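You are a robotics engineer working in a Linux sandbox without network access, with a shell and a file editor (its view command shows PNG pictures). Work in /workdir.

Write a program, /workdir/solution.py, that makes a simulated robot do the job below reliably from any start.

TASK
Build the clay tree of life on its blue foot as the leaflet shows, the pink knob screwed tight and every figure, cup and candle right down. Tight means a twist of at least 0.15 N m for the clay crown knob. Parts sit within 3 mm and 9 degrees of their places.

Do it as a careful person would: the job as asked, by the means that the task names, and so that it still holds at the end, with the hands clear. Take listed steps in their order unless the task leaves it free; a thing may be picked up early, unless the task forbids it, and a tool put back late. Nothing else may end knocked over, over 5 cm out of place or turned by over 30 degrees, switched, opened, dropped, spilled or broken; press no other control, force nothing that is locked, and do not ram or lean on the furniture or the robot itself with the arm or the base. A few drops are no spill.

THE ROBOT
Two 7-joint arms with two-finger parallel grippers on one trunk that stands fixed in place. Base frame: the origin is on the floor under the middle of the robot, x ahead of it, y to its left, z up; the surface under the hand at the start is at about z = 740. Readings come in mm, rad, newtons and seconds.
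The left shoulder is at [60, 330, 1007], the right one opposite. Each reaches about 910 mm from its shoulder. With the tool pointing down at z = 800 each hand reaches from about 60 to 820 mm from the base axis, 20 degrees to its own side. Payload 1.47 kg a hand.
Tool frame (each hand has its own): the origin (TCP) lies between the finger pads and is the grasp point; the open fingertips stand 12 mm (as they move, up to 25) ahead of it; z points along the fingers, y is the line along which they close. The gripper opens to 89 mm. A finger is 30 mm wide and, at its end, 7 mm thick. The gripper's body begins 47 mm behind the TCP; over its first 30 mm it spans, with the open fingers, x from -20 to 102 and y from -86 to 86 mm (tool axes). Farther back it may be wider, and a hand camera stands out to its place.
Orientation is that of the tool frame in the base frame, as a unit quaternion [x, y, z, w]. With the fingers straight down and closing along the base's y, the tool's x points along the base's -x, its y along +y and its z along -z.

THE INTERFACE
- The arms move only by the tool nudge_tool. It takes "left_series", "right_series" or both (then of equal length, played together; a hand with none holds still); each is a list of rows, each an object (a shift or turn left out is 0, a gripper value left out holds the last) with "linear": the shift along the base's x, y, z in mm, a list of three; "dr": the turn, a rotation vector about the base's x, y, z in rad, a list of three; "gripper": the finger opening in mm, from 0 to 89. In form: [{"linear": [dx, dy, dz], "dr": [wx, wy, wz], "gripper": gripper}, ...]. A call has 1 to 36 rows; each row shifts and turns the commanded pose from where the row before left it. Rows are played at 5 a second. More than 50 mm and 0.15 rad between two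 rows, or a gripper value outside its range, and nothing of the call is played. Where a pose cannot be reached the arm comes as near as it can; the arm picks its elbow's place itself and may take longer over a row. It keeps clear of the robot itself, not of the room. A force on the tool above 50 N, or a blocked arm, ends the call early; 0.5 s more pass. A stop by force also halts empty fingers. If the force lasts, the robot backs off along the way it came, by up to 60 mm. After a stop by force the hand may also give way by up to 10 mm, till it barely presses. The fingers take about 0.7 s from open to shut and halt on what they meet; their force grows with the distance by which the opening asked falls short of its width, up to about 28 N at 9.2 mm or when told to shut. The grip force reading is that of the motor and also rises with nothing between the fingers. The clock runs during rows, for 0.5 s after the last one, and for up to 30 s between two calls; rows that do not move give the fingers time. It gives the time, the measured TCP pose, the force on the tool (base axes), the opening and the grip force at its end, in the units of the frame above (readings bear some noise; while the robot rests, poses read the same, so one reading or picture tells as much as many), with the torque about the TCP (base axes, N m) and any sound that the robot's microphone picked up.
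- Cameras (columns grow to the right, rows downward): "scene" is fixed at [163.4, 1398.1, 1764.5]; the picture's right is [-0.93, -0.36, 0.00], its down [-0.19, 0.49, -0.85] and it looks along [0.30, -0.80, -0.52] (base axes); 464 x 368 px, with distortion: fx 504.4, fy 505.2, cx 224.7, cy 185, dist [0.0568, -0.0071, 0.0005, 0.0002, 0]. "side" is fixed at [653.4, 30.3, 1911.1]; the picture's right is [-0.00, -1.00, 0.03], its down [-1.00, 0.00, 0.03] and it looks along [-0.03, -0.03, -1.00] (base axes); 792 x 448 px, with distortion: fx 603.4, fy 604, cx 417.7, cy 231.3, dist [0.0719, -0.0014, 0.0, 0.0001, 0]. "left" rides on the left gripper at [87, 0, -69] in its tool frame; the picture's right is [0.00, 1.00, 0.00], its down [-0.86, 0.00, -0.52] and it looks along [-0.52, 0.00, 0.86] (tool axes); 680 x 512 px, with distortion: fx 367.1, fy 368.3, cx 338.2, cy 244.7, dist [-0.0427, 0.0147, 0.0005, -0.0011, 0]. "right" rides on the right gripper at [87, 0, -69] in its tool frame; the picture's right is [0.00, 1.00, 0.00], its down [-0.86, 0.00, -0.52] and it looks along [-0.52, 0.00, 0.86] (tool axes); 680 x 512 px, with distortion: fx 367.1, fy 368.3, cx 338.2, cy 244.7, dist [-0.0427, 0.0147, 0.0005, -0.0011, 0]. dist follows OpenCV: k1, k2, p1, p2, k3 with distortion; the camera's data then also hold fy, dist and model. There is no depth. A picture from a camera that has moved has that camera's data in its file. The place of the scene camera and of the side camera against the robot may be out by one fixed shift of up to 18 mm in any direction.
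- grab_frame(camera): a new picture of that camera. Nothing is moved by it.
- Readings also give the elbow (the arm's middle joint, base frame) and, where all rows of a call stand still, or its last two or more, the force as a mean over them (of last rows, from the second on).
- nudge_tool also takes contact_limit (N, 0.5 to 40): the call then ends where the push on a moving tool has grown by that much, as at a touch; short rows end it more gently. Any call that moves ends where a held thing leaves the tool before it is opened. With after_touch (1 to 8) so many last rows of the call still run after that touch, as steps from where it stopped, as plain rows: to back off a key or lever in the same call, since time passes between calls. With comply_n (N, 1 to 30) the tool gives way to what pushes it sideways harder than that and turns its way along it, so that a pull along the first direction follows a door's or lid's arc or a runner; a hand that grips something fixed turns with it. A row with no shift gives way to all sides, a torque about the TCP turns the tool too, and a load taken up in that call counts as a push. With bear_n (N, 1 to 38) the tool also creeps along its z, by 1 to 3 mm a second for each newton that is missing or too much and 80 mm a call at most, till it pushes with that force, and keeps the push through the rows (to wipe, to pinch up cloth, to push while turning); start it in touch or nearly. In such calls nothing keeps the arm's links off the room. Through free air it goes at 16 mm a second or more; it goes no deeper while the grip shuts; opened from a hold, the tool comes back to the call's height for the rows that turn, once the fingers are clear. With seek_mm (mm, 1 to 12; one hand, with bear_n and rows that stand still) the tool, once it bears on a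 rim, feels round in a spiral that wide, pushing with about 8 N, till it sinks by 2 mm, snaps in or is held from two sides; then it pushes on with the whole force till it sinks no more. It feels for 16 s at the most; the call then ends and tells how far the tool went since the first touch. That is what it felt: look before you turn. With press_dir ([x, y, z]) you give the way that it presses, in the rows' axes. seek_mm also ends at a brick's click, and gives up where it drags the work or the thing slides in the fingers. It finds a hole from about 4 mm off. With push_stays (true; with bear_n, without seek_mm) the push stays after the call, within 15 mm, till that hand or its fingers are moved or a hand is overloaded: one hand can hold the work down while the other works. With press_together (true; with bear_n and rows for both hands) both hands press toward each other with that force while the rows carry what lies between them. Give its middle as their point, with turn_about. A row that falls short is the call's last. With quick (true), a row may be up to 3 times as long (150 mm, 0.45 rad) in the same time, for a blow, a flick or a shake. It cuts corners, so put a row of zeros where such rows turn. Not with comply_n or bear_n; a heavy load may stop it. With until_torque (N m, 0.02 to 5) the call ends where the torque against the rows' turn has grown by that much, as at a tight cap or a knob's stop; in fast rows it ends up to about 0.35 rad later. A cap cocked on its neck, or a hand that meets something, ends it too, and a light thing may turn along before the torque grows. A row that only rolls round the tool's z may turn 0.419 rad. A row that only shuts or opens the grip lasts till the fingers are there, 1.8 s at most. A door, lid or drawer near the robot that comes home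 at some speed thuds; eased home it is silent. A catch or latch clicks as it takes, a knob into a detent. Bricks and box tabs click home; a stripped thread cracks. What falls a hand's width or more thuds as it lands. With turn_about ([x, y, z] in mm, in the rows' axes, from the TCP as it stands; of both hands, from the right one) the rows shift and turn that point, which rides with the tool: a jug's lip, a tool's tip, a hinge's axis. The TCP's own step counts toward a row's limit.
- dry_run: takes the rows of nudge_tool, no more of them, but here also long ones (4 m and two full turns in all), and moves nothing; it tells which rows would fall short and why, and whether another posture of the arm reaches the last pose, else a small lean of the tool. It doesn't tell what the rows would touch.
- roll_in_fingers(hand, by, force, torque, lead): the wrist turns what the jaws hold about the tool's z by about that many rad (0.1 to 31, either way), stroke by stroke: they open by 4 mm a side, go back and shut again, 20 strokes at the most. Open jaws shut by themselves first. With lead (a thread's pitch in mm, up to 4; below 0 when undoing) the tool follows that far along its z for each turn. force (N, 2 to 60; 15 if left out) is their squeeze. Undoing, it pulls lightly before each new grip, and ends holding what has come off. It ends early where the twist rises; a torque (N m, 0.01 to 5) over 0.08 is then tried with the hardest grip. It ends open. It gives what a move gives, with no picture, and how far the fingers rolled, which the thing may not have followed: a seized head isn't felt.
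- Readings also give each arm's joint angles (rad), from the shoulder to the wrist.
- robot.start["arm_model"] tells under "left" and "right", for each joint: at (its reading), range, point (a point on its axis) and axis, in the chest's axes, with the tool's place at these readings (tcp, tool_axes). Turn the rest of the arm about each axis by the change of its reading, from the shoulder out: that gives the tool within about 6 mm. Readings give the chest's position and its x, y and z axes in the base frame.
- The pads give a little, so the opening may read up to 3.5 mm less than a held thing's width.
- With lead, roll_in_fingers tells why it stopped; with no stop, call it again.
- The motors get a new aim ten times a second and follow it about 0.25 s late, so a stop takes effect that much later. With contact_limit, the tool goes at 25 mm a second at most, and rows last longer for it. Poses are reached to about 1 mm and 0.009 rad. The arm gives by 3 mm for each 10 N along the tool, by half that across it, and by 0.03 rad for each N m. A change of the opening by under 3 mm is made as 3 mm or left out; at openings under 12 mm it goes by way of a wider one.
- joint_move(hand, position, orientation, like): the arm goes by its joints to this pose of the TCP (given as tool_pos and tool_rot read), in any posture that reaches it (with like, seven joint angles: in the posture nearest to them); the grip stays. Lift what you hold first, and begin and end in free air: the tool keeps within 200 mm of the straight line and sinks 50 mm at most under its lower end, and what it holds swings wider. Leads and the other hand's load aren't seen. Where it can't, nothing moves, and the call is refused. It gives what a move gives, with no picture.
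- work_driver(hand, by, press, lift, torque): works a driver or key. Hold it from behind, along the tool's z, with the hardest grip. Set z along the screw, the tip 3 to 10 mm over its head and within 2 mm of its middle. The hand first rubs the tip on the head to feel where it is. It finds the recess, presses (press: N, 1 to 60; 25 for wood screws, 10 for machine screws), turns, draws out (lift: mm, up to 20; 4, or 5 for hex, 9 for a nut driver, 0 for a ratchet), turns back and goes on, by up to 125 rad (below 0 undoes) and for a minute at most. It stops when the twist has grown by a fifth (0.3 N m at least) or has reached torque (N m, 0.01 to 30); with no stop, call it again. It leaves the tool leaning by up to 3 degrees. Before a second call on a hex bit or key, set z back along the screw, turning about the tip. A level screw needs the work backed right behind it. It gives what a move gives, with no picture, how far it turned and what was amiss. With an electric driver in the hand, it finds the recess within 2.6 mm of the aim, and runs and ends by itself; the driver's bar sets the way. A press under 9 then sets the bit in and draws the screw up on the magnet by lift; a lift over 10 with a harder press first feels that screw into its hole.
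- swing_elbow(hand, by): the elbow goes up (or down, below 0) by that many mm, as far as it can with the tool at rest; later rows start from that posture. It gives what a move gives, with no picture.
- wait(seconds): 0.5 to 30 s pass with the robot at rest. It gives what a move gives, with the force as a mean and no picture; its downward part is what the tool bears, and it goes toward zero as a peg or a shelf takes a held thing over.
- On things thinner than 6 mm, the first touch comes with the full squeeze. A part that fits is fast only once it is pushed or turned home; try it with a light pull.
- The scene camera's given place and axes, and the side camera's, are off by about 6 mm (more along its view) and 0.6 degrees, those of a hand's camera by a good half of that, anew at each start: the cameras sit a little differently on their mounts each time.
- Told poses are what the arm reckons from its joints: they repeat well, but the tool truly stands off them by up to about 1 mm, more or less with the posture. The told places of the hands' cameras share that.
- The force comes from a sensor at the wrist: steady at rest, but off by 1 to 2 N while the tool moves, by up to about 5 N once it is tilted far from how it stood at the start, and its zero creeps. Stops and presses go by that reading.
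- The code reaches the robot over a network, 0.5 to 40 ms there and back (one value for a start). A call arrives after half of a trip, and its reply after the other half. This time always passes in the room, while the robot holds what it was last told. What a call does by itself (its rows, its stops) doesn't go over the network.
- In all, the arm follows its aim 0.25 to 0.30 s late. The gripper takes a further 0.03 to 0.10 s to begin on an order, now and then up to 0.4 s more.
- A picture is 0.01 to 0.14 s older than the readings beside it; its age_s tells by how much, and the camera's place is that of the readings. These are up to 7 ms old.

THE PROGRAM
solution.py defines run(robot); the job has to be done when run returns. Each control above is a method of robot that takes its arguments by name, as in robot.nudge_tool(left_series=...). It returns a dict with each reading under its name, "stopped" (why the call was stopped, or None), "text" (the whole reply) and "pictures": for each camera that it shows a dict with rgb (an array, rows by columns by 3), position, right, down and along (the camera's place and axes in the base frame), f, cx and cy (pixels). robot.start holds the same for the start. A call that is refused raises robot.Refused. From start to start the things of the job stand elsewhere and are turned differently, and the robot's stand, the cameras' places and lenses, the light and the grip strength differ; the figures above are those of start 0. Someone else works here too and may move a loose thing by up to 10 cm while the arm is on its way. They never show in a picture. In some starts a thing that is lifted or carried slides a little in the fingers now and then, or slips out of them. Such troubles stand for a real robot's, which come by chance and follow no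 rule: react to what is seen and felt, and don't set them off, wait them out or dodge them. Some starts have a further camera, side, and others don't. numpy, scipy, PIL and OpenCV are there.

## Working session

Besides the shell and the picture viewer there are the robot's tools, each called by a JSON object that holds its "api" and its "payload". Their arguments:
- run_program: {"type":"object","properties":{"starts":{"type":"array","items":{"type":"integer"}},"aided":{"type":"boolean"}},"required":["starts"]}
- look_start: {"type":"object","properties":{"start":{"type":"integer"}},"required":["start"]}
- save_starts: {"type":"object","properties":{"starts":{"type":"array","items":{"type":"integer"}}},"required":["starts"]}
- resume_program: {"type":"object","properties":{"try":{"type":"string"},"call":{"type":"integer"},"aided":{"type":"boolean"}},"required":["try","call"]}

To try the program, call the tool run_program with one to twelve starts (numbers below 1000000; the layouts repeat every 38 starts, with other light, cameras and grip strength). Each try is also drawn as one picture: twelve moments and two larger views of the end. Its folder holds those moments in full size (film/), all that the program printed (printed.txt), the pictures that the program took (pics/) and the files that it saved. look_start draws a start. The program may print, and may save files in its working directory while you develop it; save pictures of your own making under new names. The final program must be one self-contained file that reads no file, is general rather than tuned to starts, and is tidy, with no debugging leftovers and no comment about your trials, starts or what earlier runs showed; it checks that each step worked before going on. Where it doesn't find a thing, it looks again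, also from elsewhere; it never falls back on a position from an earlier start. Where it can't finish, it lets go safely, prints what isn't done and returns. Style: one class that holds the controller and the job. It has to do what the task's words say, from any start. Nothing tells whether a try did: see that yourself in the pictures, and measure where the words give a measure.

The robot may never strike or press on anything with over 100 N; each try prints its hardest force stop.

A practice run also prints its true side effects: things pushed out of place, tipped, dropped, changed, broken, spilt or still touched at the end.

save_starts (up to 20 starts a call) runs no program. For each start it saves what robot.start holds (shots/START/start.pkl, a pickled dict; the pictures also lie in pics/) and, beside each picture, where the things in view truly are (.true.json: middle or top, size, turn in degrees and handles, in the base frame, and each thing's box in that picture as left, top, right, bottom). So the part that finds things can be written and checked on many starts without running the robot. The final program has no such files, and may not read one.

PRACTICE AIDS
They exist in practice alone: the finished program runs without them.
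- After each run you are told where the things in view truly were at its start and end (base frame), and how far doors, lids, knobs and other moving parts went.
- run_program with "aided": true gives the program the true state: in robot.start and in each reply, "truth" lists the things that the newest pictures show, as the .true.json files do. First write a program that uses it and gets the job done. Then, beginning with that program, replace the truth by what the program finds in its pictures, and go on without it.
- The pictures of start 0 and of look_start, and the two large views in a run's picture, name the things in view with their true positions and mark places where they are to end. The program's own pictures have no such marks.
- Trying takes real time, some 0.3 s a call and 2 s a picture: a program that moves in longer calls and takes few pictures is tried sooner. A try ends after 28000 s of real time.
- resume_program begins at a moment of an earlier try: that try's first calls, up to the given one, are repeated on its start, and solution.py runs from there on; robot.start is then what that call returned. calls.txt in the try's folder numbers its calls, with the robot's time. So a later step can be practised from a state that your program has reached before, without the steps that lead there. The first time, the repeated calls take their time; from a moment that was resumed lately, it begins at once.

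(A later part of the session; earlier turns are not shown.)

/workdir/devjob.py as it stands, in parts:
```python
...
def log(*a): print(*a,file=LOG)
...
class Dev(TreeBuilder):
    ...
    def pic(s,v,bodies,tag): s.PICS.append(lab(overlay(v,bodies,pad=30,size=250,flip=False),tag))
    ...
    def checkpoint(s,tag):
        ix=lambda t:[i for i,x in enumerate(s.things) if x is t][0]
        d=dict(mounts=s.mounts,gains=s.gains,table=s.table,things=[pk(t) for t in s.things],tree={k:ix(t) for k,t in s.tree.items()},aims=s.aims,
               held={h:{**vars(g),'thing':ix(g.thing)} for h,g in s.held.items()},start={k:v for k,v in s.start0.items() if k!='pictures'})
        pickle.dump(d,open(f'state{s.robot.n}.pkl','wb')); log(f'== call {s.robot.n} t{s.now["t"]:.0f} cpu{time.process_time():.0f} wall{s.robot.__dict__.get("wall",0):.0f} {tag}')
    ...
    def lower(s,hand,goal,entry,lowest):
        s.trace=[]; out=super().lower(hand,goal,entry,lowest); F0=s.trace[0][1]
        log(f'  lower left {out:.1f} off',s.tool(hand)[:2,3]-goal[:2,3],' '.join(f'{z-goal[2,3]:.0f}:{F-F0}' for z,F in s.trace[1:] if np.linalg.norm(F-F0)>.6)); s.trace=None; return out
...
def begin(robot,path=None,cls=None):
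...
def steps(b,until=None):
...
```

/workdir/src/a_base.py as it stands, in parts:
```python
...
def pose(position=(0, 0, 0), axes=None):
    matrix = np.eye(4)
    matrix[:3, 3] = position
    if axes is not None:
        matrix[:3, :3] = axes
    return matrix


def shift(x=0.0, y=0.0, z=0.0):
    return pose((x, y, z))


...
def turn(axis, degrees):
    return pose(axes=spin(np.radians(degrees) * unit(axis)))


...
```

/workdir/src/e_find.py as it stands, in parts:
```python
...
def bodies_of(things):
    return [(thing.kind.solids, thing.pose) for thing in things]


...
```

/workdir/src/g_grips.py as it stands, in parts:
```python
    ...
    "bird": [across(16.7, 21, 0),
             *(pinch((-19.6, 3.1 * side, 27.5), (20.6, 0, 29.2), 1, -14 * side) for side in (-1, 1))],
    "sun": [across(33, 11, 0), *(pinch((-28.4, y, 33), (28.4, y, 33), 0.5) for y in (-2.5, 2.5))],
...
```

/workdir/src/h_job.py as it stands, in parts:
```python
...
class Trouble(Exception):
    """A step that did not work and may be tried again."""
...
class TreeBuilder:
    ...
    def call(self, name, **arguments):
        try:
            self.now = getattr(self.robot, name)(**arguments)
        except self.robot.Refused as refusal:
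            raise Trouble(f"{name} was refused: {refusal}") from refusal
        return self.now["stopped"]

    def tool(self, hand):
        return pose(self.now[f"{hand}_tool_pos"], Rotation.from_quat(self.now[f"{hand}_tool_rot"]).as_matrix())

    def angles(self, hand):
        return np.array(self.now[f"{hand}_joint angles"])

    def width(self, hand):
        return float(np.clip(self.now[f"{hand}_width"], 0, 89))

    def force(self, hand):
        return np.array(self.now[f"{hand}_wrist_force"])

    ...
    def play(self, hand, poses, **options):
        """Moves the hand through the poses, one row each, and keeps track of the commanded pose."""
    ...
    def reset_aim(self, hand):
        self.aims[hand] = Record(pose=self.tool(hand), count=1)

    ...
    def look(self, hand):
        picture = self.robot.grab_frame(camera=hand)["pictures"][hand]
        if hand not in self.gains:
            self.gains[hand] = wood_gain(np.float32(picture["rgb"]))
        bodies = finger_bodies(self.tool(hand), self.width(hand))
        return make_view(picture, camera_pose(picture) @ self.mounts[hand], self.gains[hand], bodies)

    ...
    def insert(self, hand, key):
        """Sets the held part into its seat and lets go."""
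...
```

{"api": "resume_program", "payload": {"try": "runs/014_start0", "call": 366}}

```text
start 0: the program ran to its end; ended at 822 s after 187 calls; force stops 0; side effects: none; picture: runs/015_start0/film.png
truly, at the start (base frame, mm): short trunk bead middle [469.0, -371.0, 751.0], turned 129.0 degrees; wide clay bough middle [458.0, -130.0, 765.0], turned -101.0 degrees; tall trunk bead middle [450.0, -448.0, 762.0], turned -148.0 degrees; narrow clay bough middle [507.0, 252.0, 764.0], turned -96.0 degrees; clay marigold middle [770.0, 72.0, 759.0], turned 63.0 degrees; clay candle cup middle [749.0, -212.0, 754.0], turned 79.0 degrees; long candle middle [764.0, -271.0, 783.0], turned -116.0 degrees; clay marigold middle [541.0, -92.0, 759.0], turned 0.0 degrees; clay candle cup middle [675.0, -289.0, 767.0], turned -116.0 degrees; long candle middle [739.0, -321.0, 783.0], turned -116.0 degrees; clay marigold middle [463.0, 159.0, 751.0], turned -104.0 degrees; clay candle cup middle [650.0, -339.0, 767.0], turned -116.0 degrees; short candle middle [715.0, -371.0, 773.0], turned -116.0 degrees; clay marigold middle [595.0, 345.0, 759.0], turned -107.0 degrees; clay candle cup middle [625.0, -389.0, 767.0], turned -116.0 degrees; short candle middle [690.0, -421.0, 773.0], turned -116.0 degrees
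truly, at the end (base frame, mm): short trunk bead middle [650.0, -99.0, 787.0], turned -92.0 degrees; wide clay bough middle [650.0, -100.0, 823.0], turned -90.0 degrees; tall trunk bead middle [650.0, -99.0, 844.0], turned -108.0 degrees; narrow clay bough middle [650.0, -100.0, 890.0], turned -90.0 degrees; clay marigold middle [689.0, -139.0, 782.0], turned 120.0 degrees; clay candle cup middle [749.0, -212.0, 754.0], turned 79.0 degrees; long candle middle [764.0, -271.0, 783.0], turned -116.0 degrees; clay marigold middle [689.0, -61.0, 782.0], turned -90.0 degrees; clay candle cup middle [675.0, -289.0, 767.0], turned -116.0 degrees; long candle middle [739.0, -321.0, 783.0], turned -116.0 degrees; clay marigold middle [611.0, -139.0, 782.0], turned -120.0 degrees; clay candle cup middle [650.0, -339.0, 767.0], turned -116.0 degrees; short candle middle [715.0, -371.0, 773.0], turned -116.0 degrees; clay marigold middle [611.0, -61.0, 782.0], turned -120.0 degrees; clay candle cup middle [625.0, -389.0, 767.0], turned -116.0 degrees; short candle middle [690.0, -421.0, 773.0], turned -116.0 degrees
```

```bash
cd /workdir && ./L
```

```text
/workdir/runs/015_start0
== call 366 t570 cpu1 wall0 right bird
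 choose left [669.9 322.3 747.8] tilt 81
   [371] joint_move 
 examine d [0.2 1.2 0.1] rot1 e0.75 c0.58 n2
 plan left w40 pick -20/3 o52 place 60/10 c7.6 
 picked w 35.5 F [ 0.5  0.  -0.1]
  hold n1 d [-0.2 -2.3 -0.3] r [-0.3 -0.2 -0.3] e0.57 c0.66 True
  track foot d [ 0.2  0.9 -0. ] r [-0.   0.  -0.2] e0.75 c0.25 a8666
  track wide bough d [-0.1  0.4 -0. ] r [ 0.  -0.1 -0.2] e0.90 c0.38 a4239
  hold n1 d [ 0.1 -0.1  0.1] r [ 0.4 -0.   0.4] e0.58 c0.68 True
  hold n2 d [-1.2 -0.6  0.5] r [-0.8  0.3 -0.8] e0.68 c0.73 True
  track foot d [ 0.2 -0.4 -0. ] r [ 0.   0.  -0.1] e0.78 c0.33 a6677
  track wide bough d [ 0.2 -0.  -0. ] r [-0.1 -0.1  0. ] e0.86 c0.40 a3585
  lower left -3.3 off [0.5 0.5] -1:[0.1 0.6 1.3] -3:[0.3 0.3 2.4] -3:[0.  0.6 5. ]
== call 411 t634 cpu7 wall65 right bird
 choose right [649.7  -4.6 835.8] tilt 0
   [416] joint_move 
 examine d [ 0.6 -0.8  0.4] rot1 e0.73 c0.62 n2
 plan right w40 pick 20/10 o52 place 20/8 c1.4 
   [427] joint_move 
 picked w 35.2 F [ 0.   1.  -0.2]
  hold n1 d [0.2 1.4 0.2] r [ 8.4 -0.4 -6.1] e0.48 c0.01 True
  track foot d [0.2 0.6 0. ] r [0.  0.  0.1] e0.83 c0.45 a9603
  track wide bough d [ 0.3 -0.3 -0. ] r [-0.   0.2  0.2] e0.92 c0.75 a4660
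  hold n1 d [ 0.   0.1 -0. ] r [-1.   0.6 -0.7] e0.35 c-0.07 False
  hold n2 d [ 0.2 -0.  -0.1] r [-0.2  0.3  1. ] e0.50 c0.18 True
  track foot d [-0.3 -0.3 -0.1] r [0.  0.  0.3] e0.76 c0.48 a8219
  track wide bough d [-0.2 -0.2 -0.5] r [-0.1  0.1  0. ] e0.92 c0.77 a5557
   [448] joint_move 
  lower left -1.8 off [0.7 0.5] 11:[0.5 0.  0.5] 1:[0.1 0.4 0.8] -1:[0.3 0.6 1.3] -2:[0.4 0.  3.2]
  track foot d [-0.2  0.2 -0. ] r [0.  0.  0.3] e0.80 c0.41 a9378
  track wide bough d [-0.5  0.2 -0. ] r [ 0.   0.1 -0.1] e0.94 c0.71 a4667
 seated d [-0.2 -0.4  1.2] rot2.3 e0.85 c0.64
== call 464 t712 cpu10 wall150 tall bead
 choose right [ 450.3 -448.2  739.9] tilt 0
 examine d [-0.6  0.1  0.1] rot0 e0.72 c0.83 n2
 plan right w41 pick -20/8 o53 place -20/5 c1.1 
 picked w 41.1 F [ 0.1  0.6 -0.5]
  hold n1 d [-0.6  0.2 -0.6] r [0.6 3.  2.8] e0.61 c0.79 True
  track foot d [0.7 0.3 0. ] r [-0.  -0.  -0.5] e0.82 c0.55 a6159
  hold n1 d [-0.   0.2 -0. ] r [ 1.3 -0.9  0.4] e0.59 c0.76 True
  track foot d [ 0.  -0.3  0. ] r [ 0.  -0.  -0.2] e0.81 c0.55 a5997
  lower left 1.0 off [-0.4 -0.3] 61:[-0.3 -0.6  0.4] 58:[-0.2 -0.7 -0.1] 57:[-0.8 -0.8  0. ] 21:[-1.7  1.3  0.8] 9:[-0.7  0.3 -0.3] 4:[ 1.   0.7 -0.6] 1:[-0.3 -0.1  1.2] 1:[-2.5 -1.8  5.5]
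  track foot d [-0.1 -0.2  0. ] r [ 0.  -0.   0.1] e0.77 c0.48 a6105
 seated d [ 0.1 -0.1 -0.1] rot0.2 e0.81 c0.70
== call 510 t772 cpu20 wall228 narrow bough
 choose right [506.9 251.5 739.9] tilt 0
 examine d [0.3 0.4 0.3] rot0 e0.96 c0.85 n2
 plan right w18 pick 10/3 o56 place 10/10 c2.3 
 picked w 18.0 F [ 0.1  0.5 -1.6]
  hold n1 d [-0.8 -0.1 -0.4] r [ 0.2  0.9 -0.2] e0.68 c0.67 True
  track foot d [-0.4 -0.9 -0. ] r [ 0. -0.  0.] e0.89 c0.00 a9443
  hold n1 d [ 0.  -0.5  0. ] r [-0.2 -0.  -0.2] e0.63 c0.68 True
  track foot d [-0.2  0.2 -0. ] r [-0.  -0.  -0.1] e0.93 c0.07 a9584
  lower left -0.4 off [0.5 0.1] -0:[-0.8 -0.3  2.4] -0:[-1.7 -0.8  5.6]
  track foot d [-0.2  0.1 -0. ] r [-0.   0.  -0.4] e0.88 c0.55 a7195
 seated d [ 0.5  0.2 -0.6] rot0.6 e0.87 c0.89
== call 553 t822 cpu22 wall288 STOP before knob
```

```bash
cd /workdir && sed -i 's/(20.6, 0, 29.2), 1, -14/(20.6, 0, 29.2), 1.8, -14/' src/g_grips.py && cat > solution.py <<'E'
import sys; sys.path.insert(0,'/workdir')
from devjob import *
class K(Dev):
    def screw(s,hand,use):
        def st(tag): log(tag,s.tool(hand)[:3,3]-use.tool[:3,3],'F',s.force(hand),'T',np.round(s.now[hand+'_torque'],3).tolist(),'w',s.width(hand),'q7 %.2f'%s.angles(hand)[6],s.now['stopped'])
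        s.lower(hand,use.tool,12,-3); st('bears'); s.checkpoint('knob bears')
        q=s.angles(hand)[6]; way=np.sign(s.arms[hand].axes[6]@s.arms[hand].tool[:3,2]); log('way',way)
        for k in range(3):
            if abs(s.angles(hand)[6]+way*1.0)>2.9: break
            P=s.aims[hand].pose; s.play(hand,[P@turn(Z,a) for a in(14,28,42,57,57,57)],bear_n=5); st('turn')
        for k in range(4):
            s.call('roll_in_fingers',hand=hand,by=6.28,force=20,torque=0.06,lead=1.0); log(s.now['text'][:260] if k else s.now['text']); st('roll'); s.reset_aim(hand)
            v=s.look(hand); f=fit(KINDS['knob'],shift(z=5)@use.place,[v],(.3,.3,5,.3,.3,1),reaches=(25,15,8,4,2)); log('seen',f.pose[:3,3]-use.place[:3,3]); s.pic(v,bodies_of([f]),'knob')
        raise Trouble('end')
def run(robot):
    b=begin(robot,'/workdir/runs/015_start0/state553.pkl',K); steps(b,'sun')
E
```

```text
(no output)
```

{"api": "resume_program", "payload": {"try": "runs/015_start0", "call": 553}}

```text
start 0: the program ran to its end; ended at 980 s after 39 calls; force stops 0; side effects: none; picture: runs/016_start0/film.png
truly, at the start (base frame, mm): short trunk bead middle [469.0, -371.0, 751.0], turned 129.0 degrees; wide clay bough middle [458.0, -130.0, 765.0], turned -101.0 degrees; tall trunk bead middle [450.0, -448.0, 762.0], turned -148.0 degrees; narrow clay bough middle [507.0, 252.0, 764.0], turned -96.0 degrees; clay marigold middle [770.0, 72.0, 759.0], turned 63.0 degrees; clay candle cup middle [749.0, -212.0, 754.0], turned 79.0 degrees; long candle middle [764.0, -271.0, 783.0], turned -116.0 degrees; clay marigold middle [541.0, -92.0, 759.0], turned 0.0 degrees; clay candle cup middle [675.0, -289.0, 767.0], turned -116.0 degrees; long candle middle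 [739.0, -321.0, 783.0], turned -116.0 degrees; clay marigold middle [463.0, 159.0, 751.0], turned -104.0 degrees; clay candle cup middle [650.0, -339.0, 767.0], turned -116.0 degrees; short candle middle [715.0, -371.0, 773.0], turned -116.0 degrees; clay marigold middle [595.0, 345.0, 759.0], turned -107.0 degrees; clay candle cup middle [625.0, -389.0, 767.0], turned -116.0 degrees; short candle middle [690.0, -421.0, 773.0], turned -116.0 degrees
truly, at the end (base frame, mm): short trunk bead middle [650.0, -100.0, 787.0], turned -92.0 degrees; wide clay bough middle [650.0, -100.0, 823.0], turned -90.0 degrees; tall trunk bead middle [650.0, -100.0, 844.0], turned -108.0 degrees; narrow clay bough middle [650.0, -100.0, 890.0], turned -90.0 degrees; clay marigold middle [689.0, -139.0, 782.0], turned 120.0 degrees; clay candle cup middle [749.0, -212.0, 754.0], turned 79.0 degrees; long candle middle [764.0, -271.0, 783.0], turned -116.0 degrees; clay marigold middle [690.0, -61.0, 782.0], turned -90.0 degrees; clay candle cup middle [675.0, -289.0, 767.0], turned -116.0 degrees; long candle middle [739.0, -321.0, 783.0], turned -116.0 degrees; clay marigold middle [611.0, -139.0, 782.0], turned -120.0 degrees; clay candle cup middle [650.0, -339.0, 767.0], turned -116.0 degrees; short candle middle [715.0, -371.0, 773.0], turned -116.0 degrees; clay marigold middle [611.0, -61.0, 782.0], turned -120.0 degrees; clay candle cup middle [625.0, -389.0, 767.0], turned -116.0 degrees; short candle middle [690.0, -421.0, 773.0], turned -116.0 degrees
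```

```bash
cd /workdir && ./L | cut -c1-1200
```

```text
/workdir/runs/016_start0
== call 553 t822 cpu1 wall0 knob
 choose right [ 524.6 -509.3  739.9] tilt 0
 examine d [-0.4 -0.1  0.4] rot0 e0.87 c0.91 n2
 plan right w22 pick -0/10 o47 place 0/9 c0.7 
 picked w 21.6 F [-0.1 -0.2 -1. ]
  hold n1 d [-0.1 -0.3 -0.1] r [-0.2 -1.1 -0.6] e0.97 c0.91 True
  track foot d [1.2 0.2 0. ] r [-0.  -0.   0.2] e0.86 c0.67 a8153
  hold n1 d [ 0.1 -0.1  0.1] r [-0.2  0.5 -1.5] e0.89 c0.52 True
  track foot d [-0.4  0.8 -0. ] r [ 0.  -0.   0.2] e0.78 c0.63 a8030
  lower left 6.1 off [-0.  -0.2] 6:[ 1.8  1.7 -1.5] 6:[-3.7 -1.1  2.4] 6:[-1.8 -0.3  4.5] 6:[-0.1  0.3  6. ]
bears [-0.  -0.2  6.1] F [-0.1  0.   5.2] T [-0.02, 0.12, -0.05] w 21.2 q7 0.44 None
== call 582 t865 cpu3 wall48 knob bears
way 1.0
turn [-0.  -0.4  5.8] F [-2.2 -1.9  5.6] T [-0.13, 0.05, -0.03] w 21.2 q7 1.38 None
turn [-0.4 -0.5  5.7] F [-2.5 -1.1  4.6] T [-0.04, 0.13, 0.0] w 21.2 q7 2.32 None
   [585] roll_in_fingers 
t: 895.7
left_tool_pos: [330.7, 519.5, 1040.0]
left_tool_rot: [1.0, -0.001, 0.002, 0.0]
left_wrist_force: [0.3, 0.3, 0.0]
left_mean force: [0.36, 0.29, 0.04]
left_torque: [-0.03, 0.04, 0.0]
left_width: 88.7
left_gripper_force: 0.1
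left_joint angles: [-0.581, -0.511, -0.024, 2.309, -0.01, 1.34, -0.6]
left_elbow: [-21.8, 278.0, 1288.0]
right_tool_pos: [650.1, -99.9, 939.1]
right_tool_rot: [-0.53, 0.848, -0.001, 0.009]
right_wrist_force: [-0.2, -0.1, -0.4]
right_mean force: [-0.3, -0.09, -0.45]
right_torque: [0.0, -0.03, -0.01]
right_width: 32.5
right_gripper_force: 0.0
right_joint angles: [0.546, 0.588, -0.248, 1.328, 0.147, 1.222, 2.314]
right_elbow: [242.0, -235.0, 1221.9]
chest position: [0.0, 0.1, 1006.9]
chest axes: [[1.0, 0.0, 0.0], [0.0, 1.0, 0.0], [0.0, 0.0, 1.0]]
fingers rolled: 6.283
strokes: 3
roll [-0.2  0.3  4.6] F [-0.2 -0.1 -0.4] T [0.0, -0.03, -0.01] w 32.5 q7 2.31 None
seen [ 0.2 -0.3  4.5]
   [587] roll_in_fingers 
t: 924.2
left_tool_pos: [330.7, 519.5, 1040.0]
left_tool_rot: [1.0, -0.001, 0.002, 0.0]
left_wrist_force: [0.4, 0.3, 0.6]
left_mean force: [0.38, 0.36, 0.51]
left_torque: [-0.03, 0.05, -0.01]
left_width: 88.7
left_gripper_force: 0.0
left_joint angles: [-0.581,
roll [-0.4 -0.3  3.6] F [-0.1 -0.2 -0.4] T [0.02, -0.01, -0.02] w 32.5 q7 2.32 None
seen [ 0.2 -0.4  3.4]
   [589] roll_in_fingers 
t: 951.3
left_tool_pos: [330.7, 519.5, 1040.0]
left_tool_rot: [1.0, -0.001, 0.002, 0.0]
left_wrist_force: [0.5, 0.1, 0.5]
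left_mean force: [0.56, 0.04, 0.42]
left_torque: [0.01, 0.07, -0.01]
left_width: 88.7
left_gripper_force: 0.0
left_joint angles: [-0.581, 
roll [-0.4 -0.   3. ] F [-0.2  0.  -0.2] T [-0.01, -0.02, -0.03] w 32.5 q7 2.32 None
seen [ 0.2 -0.5  2.1]
   [591] roll_in_fingers 
t: 980.3
left_tool_pos: [330.7, 519.5, 1040.0]
left_tool_rot: [1.0, -0.001, 0.002, 0.0]
left_wrist_force: [0.6, -0.1, 0.4]
left_mean force: [0.69, -0.07, 0.4]
left_torque: [0.03, 0.09, 0.0]
left_width: 88.7
left_gripper_force: 0.0
left_joint angles: [-0.579, -
roll [ 0.3 -0.2  1.9] F [ 0.1 -0.2 -0.6] T [-0.01, 0.01, -0.02] w 32.0 q7 2.32 None
seen [-0.  -0.4  1.1]
Traceback (most recent call last):
  File "/workdir/devjob.py", line 80, in steps
    b.checkpoint(key); b.install(key)
                       ~~~~~~~~~^^^^^
  File "/workdir/src/h_job.py", line 545, in install
    self.insert(plan.hand, key)
    ~~~~~~~~~~~^^^^^^^^^^^^^^^^
  File "/workdir/src/h_job.py", line 509, in insert
    self.screw(hand, use)
    ~~~~~~~~~~^^^^^^^^^^^
  File "solution.py", line 14, in screw
    raise Trouble('end')
lib.Trouble: end
```

View /workdir/tmp/a.png

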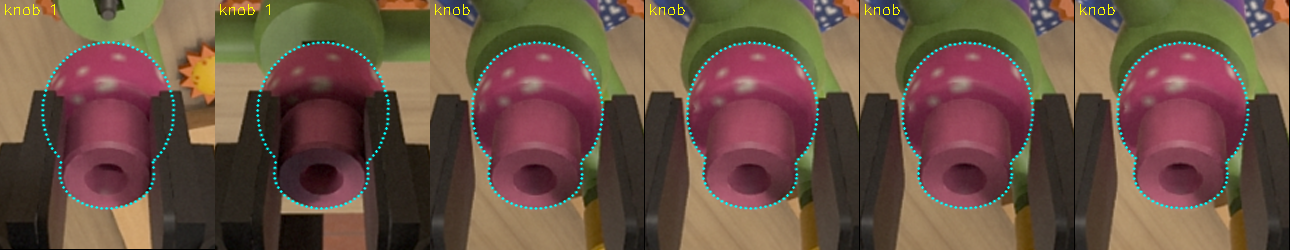

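```bash
cd /workdir && wc -l src/*.py devjob.py solution.py && cat solution.py && cat devjob.py
```

```text
    84 src/a_base.py
    56 src/b_solids.py
    39 src/c_palette.py
   159 src/c_shapes.py
   159 src/d_vision.py
   384 src/e_find.py
   192 src/f_arm.py
   252 src/g_grips.py
   556 src/h_job.py
    94 devjob.py
    16 solution.py
  1991 total
import sys; sys.path.insert(0,'/workdir')
from devjob import *
class K(Dev):
    def screw(s,hand,use):
        def st(tag): log(tag,s.tool(hand)[:3,3]-use.tool[:3,3],'F',s.force(hand),'T',np.round(s.now[hand+'_torque'],3).tolist(),'w',s.width(hand),'q7 %.2f'%s.angles(hand)[6],s.now['stopped'])
        s.lower(hand,use.tool,12,-3); st('bears'); s.checkpoint('knob bears')
        q=s.angles(hand)[6]; way=np.sign(s.arms[hand].axes[6]@s.arms[hand].tool[:3,2]); log('way',way)
        for k in range(3):
            if abs(s.angles(hand)[6]+way*1.0)>2.9: break
            P=s.aims[hand].pose; s.play(hand,[P@turn(Z,a) for a in(14,28,42,57,57,57)],bear_n=5); st('turn')
        for k in range(4):
            s.call('roll_in_fingers',hand=hand,by=6.28,force=20,torque=0.06,lead=1.0); log(s.now['text'][:260] if k else s.now['text']); st('roll'); s.reset_aim(hand)
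            v=s.look(hand); f=fit(KINDS['knob'],shift(z=5)@use.place,[v],(.3,.3,5,.3,.3,1),reaches=(25,15,8,4,2)); log('seen',f.pose[:3,3]-use.place[:3,3]); s.pic(v,bodies_of([f]),'knob')
        raise Trouble('end')
def run(robot):
    b=begin(robot,'/workdir/runs/015_start0/state553.pkl',K); steps(b,'sun')
# development wrapper round TreeBuilder: logging, checkpoints, overlays
from lib import *
import lib,time,traceback
np.set_printoptions(suppress=True,precision=1,linewidth=170)
LOG=open('log.txt','w',buffering=1) if os.getcwd()!='/workdir' else sys.stdout
def log(*a): print(*a,file=LOG)
class Counter:
    def __init__(s,robot,n): s.r=robot; s.n=n; s.start=robot.start; s.Refused=robot.Refused; s.truth={}
    def __getattr__(s,name):
        f=getattr(s.r,name)
        def g(**k):
            s.n+=1; t=time.time(); out=f(**k); s.__dict__['wall']=s.__dict__.get('wall',0)+time.time()-t
            if out.get('stopped'): log(f'   [{s.n}] STOP {name}:',out['stopped'])
            if name=='dry_run' and 'short' in out['text']: log(f'   [{s.n}] dry:',out['text'][:230])
            if name in('joint_move','roll_in_fingers'): log(f'   [{s.n}] {name}',out['text'][:0])
            if 'truth' in out: s.truth=out['truth']
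            return out
        return g
def lean(T): return f"{angle(T[:3,2],-Z)*np.sign(T[2,0]+1e-6):.0f}"
def pk(t): return (t.kind.name,t.pose)
class Dev(TreeBuilder):
    PICS=[]; SAMPLES=[]
    def pic(s,v,bodies,tag): s.PICS.append(lab(overlay(v,bodies,pad=30,size=250,flip=False),tag))
    def dump(s):
        for k in range(0,len(s.PICS),24): sheet(s.PICS[k:k+24],6,f'sheet{k//24}.png')
        if s.PICS: sheet(s.PICS[-24:],6,'/workdir/tmp/a.png')
        pickle.dump(s.SAMPLES,open('samples.pkl','wb'))
    def keep(s,tag,v,bodies): s.SAMPLES.append((tag,dict(rgb=np.uint8(np.clip(v.rgb,0,255)),f=v.f,centre=v.centre,pose=v.pose,fingers=[P for _,P in v.fingers[:2]]),bodies))
    def checkpoint(s,tag):
        ix=lambda t:[i for i,x in enumerate(s.things) if x is t][0]
        d=dict(mounts=s.mounts,gains=s.gains,table=s.table,things=[pk(t) for t in s.things],tree={k:ix(t) for k,t in s.tree.items()},aims=s.aims,
               held={h:{**vars(g),'thing':ix(g.thing)} for h,g in s.held.items()},start={k:v for k,v in s.start0.items() if k!='pictures'})
        pickle.dump(d,open(f'state{s.robot.n}.pkl','wb')); log(f'== call {s.robot.n} t{s.now["t"]:.0f} cpu{time.process_time():.0f} wall{s.robot.__dict__.get("wall",0):.0f} {tag}')
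    def choose(s,key):
        t,h=super().choose(key); log(' choose',h,t.pose[:3,3],'tilt',round(angle(t.pose[:3,2],Z))); return t,h
    def examine(s,hand,thing):
        P=thing.pose; vs=super().examine(hand,thing); f=fit(thing.kind,thing.pose,vs,[1e-3]*6,s.bodies([thing]),(2,))
        log(' examine d',centre_of(thing)-apply(P,thing.kind.centre),f'rot{difference(thing.kind,P,thing.pose):.0f} e{f.edges:.2f} c{f.colour:.2f} n{len(vs)}'); return vs
    def forget(s,thing): log('  forget',thing.kind.name,thing.pose[:3,3]); super().forget(thing)
    def plan(s,thing,key,limit=12.,detours=None):
        p=super().plan(thing,key,limit,True if detours is None else detours)
        if detours is None and p: log(f' plan {p.hand} w{p.pick.grip.width} pick {lean(p.pick.tool)}/{p.pick.gap:.0f} o{p.pick.opening} place {lean(p.place.tool)}/{p.place.gap:.0f} c{p.cost:.1f}','' if p.rest is None else f'REST {p.rest[:3,3]} t{angle(p.rest[:3,2],Z):.0f}')
        return p
    def pick(s,hand,thing,use,views):
        super().pick(hand,thing,use,views); log(' picked w',s.width(hand),'F',s.force(hand))
    def measure_hold(s,hand,views):
        g=s.held[hand]; P=g.part; ok=super().measure_hold(hand,views); T=s.tool(hand); k=g.thing.kind
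        f=fit(k,T@g.part,views,[1e-3]*6,reaches=(2,))
        log(f'  hold n{len(views)} d',apply(g.part,k.centre)-apply(P,k.centre),'r',np.degrees(rotation_between(P,g.part)),f'e{f.edges:.2f} c{f.colour:.2f}',ok)
        s.pic(views[-1],[(k.solids,T@g.part)],f'{k.name} {len(views)}'); s.keep('hold',views[-1],[(k.name,T@g.part)]); return ok
    def track(s,key,views,blockers=()):
        P=s.tree[key].pose; f=super().track(key,views,blockers)
        log(f'  track {key} d',f.pose[:3,3]-P[:3,3],'r',np.degrees(rotation_between(P,f.pose)),f'e{f.edges:.2f} c{f.colour:.2f} a{f.area:.0f}'); return f
    def lower(s,hand,goal,entry,lowest):
        s.trace=[]; out=super().lower(hand,goal,entry,lowest); F0=s.trace[0][1]
        log(f'  lower left {out:.1f} off',s.tool(hand)[:2,3]-goal[:2,3],' '.join(f'{z-goal[2,3]:.0f}:{F-F0}' for z,F in s.trace[1:] if np.linalg.norm(F-F0)>.6)); s.trace=None; return out
    trace=None
    def glide(s,hand,*a,**k):
        super().glide(hand,*a,**k)
        if s.trace is not None: s.trace.append((s.tool(hand)[2,3],s.force(hand)))
    def seated(s,key,views):
        out=super().seated(key,views); t=s.tree[key]; S=s.seat_pose(key); f=fit(t.kind,t.pose,views,[1e-3]*6,s.bodies([t]),(2,))
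        log(' seated d',t.pose[:3,3]-S[:3,3],f'rot{difference(t.kind,S,t.pose):.1f} e{f.edges:.2f} c{f.colour:.2f}'); s.pic(views[-1],bodies_of([t]),key); s.keep('seat',views[-1],[pk(x) for x in s.tree.values()]); return out
def begin(robot,path=None,cls=None):
    cls=cls or Dev
    if not path:
        b=cls(Counter(robot,0)); b.start0=robot.start; return b
    d=pickle.load(open(path,'rb')); n=int(os.path.basename(path)[5:-4])
    c=Counter(robot,n); c.start={**d['start'],**robot.start,'arm_model':d['start']['arm_model']}
    b=cls(c); b.start0=d['start']; b.mounts,b.gains,b.table,b.aims=d['mounts'],d['gains'],d['table'],d['aims']
    b.things=[Record(kind=KINDS[n],pose=P) for n,P in d['things']]; b.tree={k:b.things[i] for k,i in d['tree'].items()}
    b.held={h:Record(**{**g,'thing':b.things[g['thing']]}) for h,g in d['held'].items()}
    return b
def steps(b,until=None):
    try:
        for key in SEATS:
            if key==until: b.checkpoint('STOP before '+key); break
            for k in range(3):
                if key in b.tree: break
                b.checkpoint(key); b.install(key)
    except Exception: log(traceback.format_exc()[-900:])
    b.dump()
def offline(path,cls=None):
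    d=pickle.load(open(path,'rb')); return begin(Record(start=d['start'],Refused=KeyError),path,cls)
def topview(b,centre,half=150,extra=(),out='/workdir/tmp/a.png',k=2.5):
    im=np.full((int(2*half*k),)*2+(3,),200,np.uint8); pieces=[(apply(P,p.points),PAINT[p.colour]) for S,P in [*bodies_of(b.things),*extra] for p in S]
    for pts,c in sorted(pieces,key=lambda a:a[0][:,2].max()):
        h=cv2.convexHull(np.int32((half-(pts[:,1::-1]-np.array(centre[1::-1])))*k)); cv2.fillConvexPoly(im,h,c.tolist()); cv2.polylines(im,[h],True,(60,60,60))
    if out: cv2.imwrite(out,im[...,::-1])
    return im
def layout(S):
    b=offline('runs/013_start0/state42.pkl'); b.tree={}
    b.things=[Record(kind=KINDS[n],pose=P) for n,P in pickle.load(open(f'tmp/det{S}.pkl','rb'))]; b.plant(); f=b.tree['foot'].pose
    b.table.corners=np.float32([[f[0,3]+x,f[1,3]+y] for x,y in((-254,-644),(462,-644),(462,644),(-254,644))]); b.table.backdrop=backdrop(b.table); return b
```

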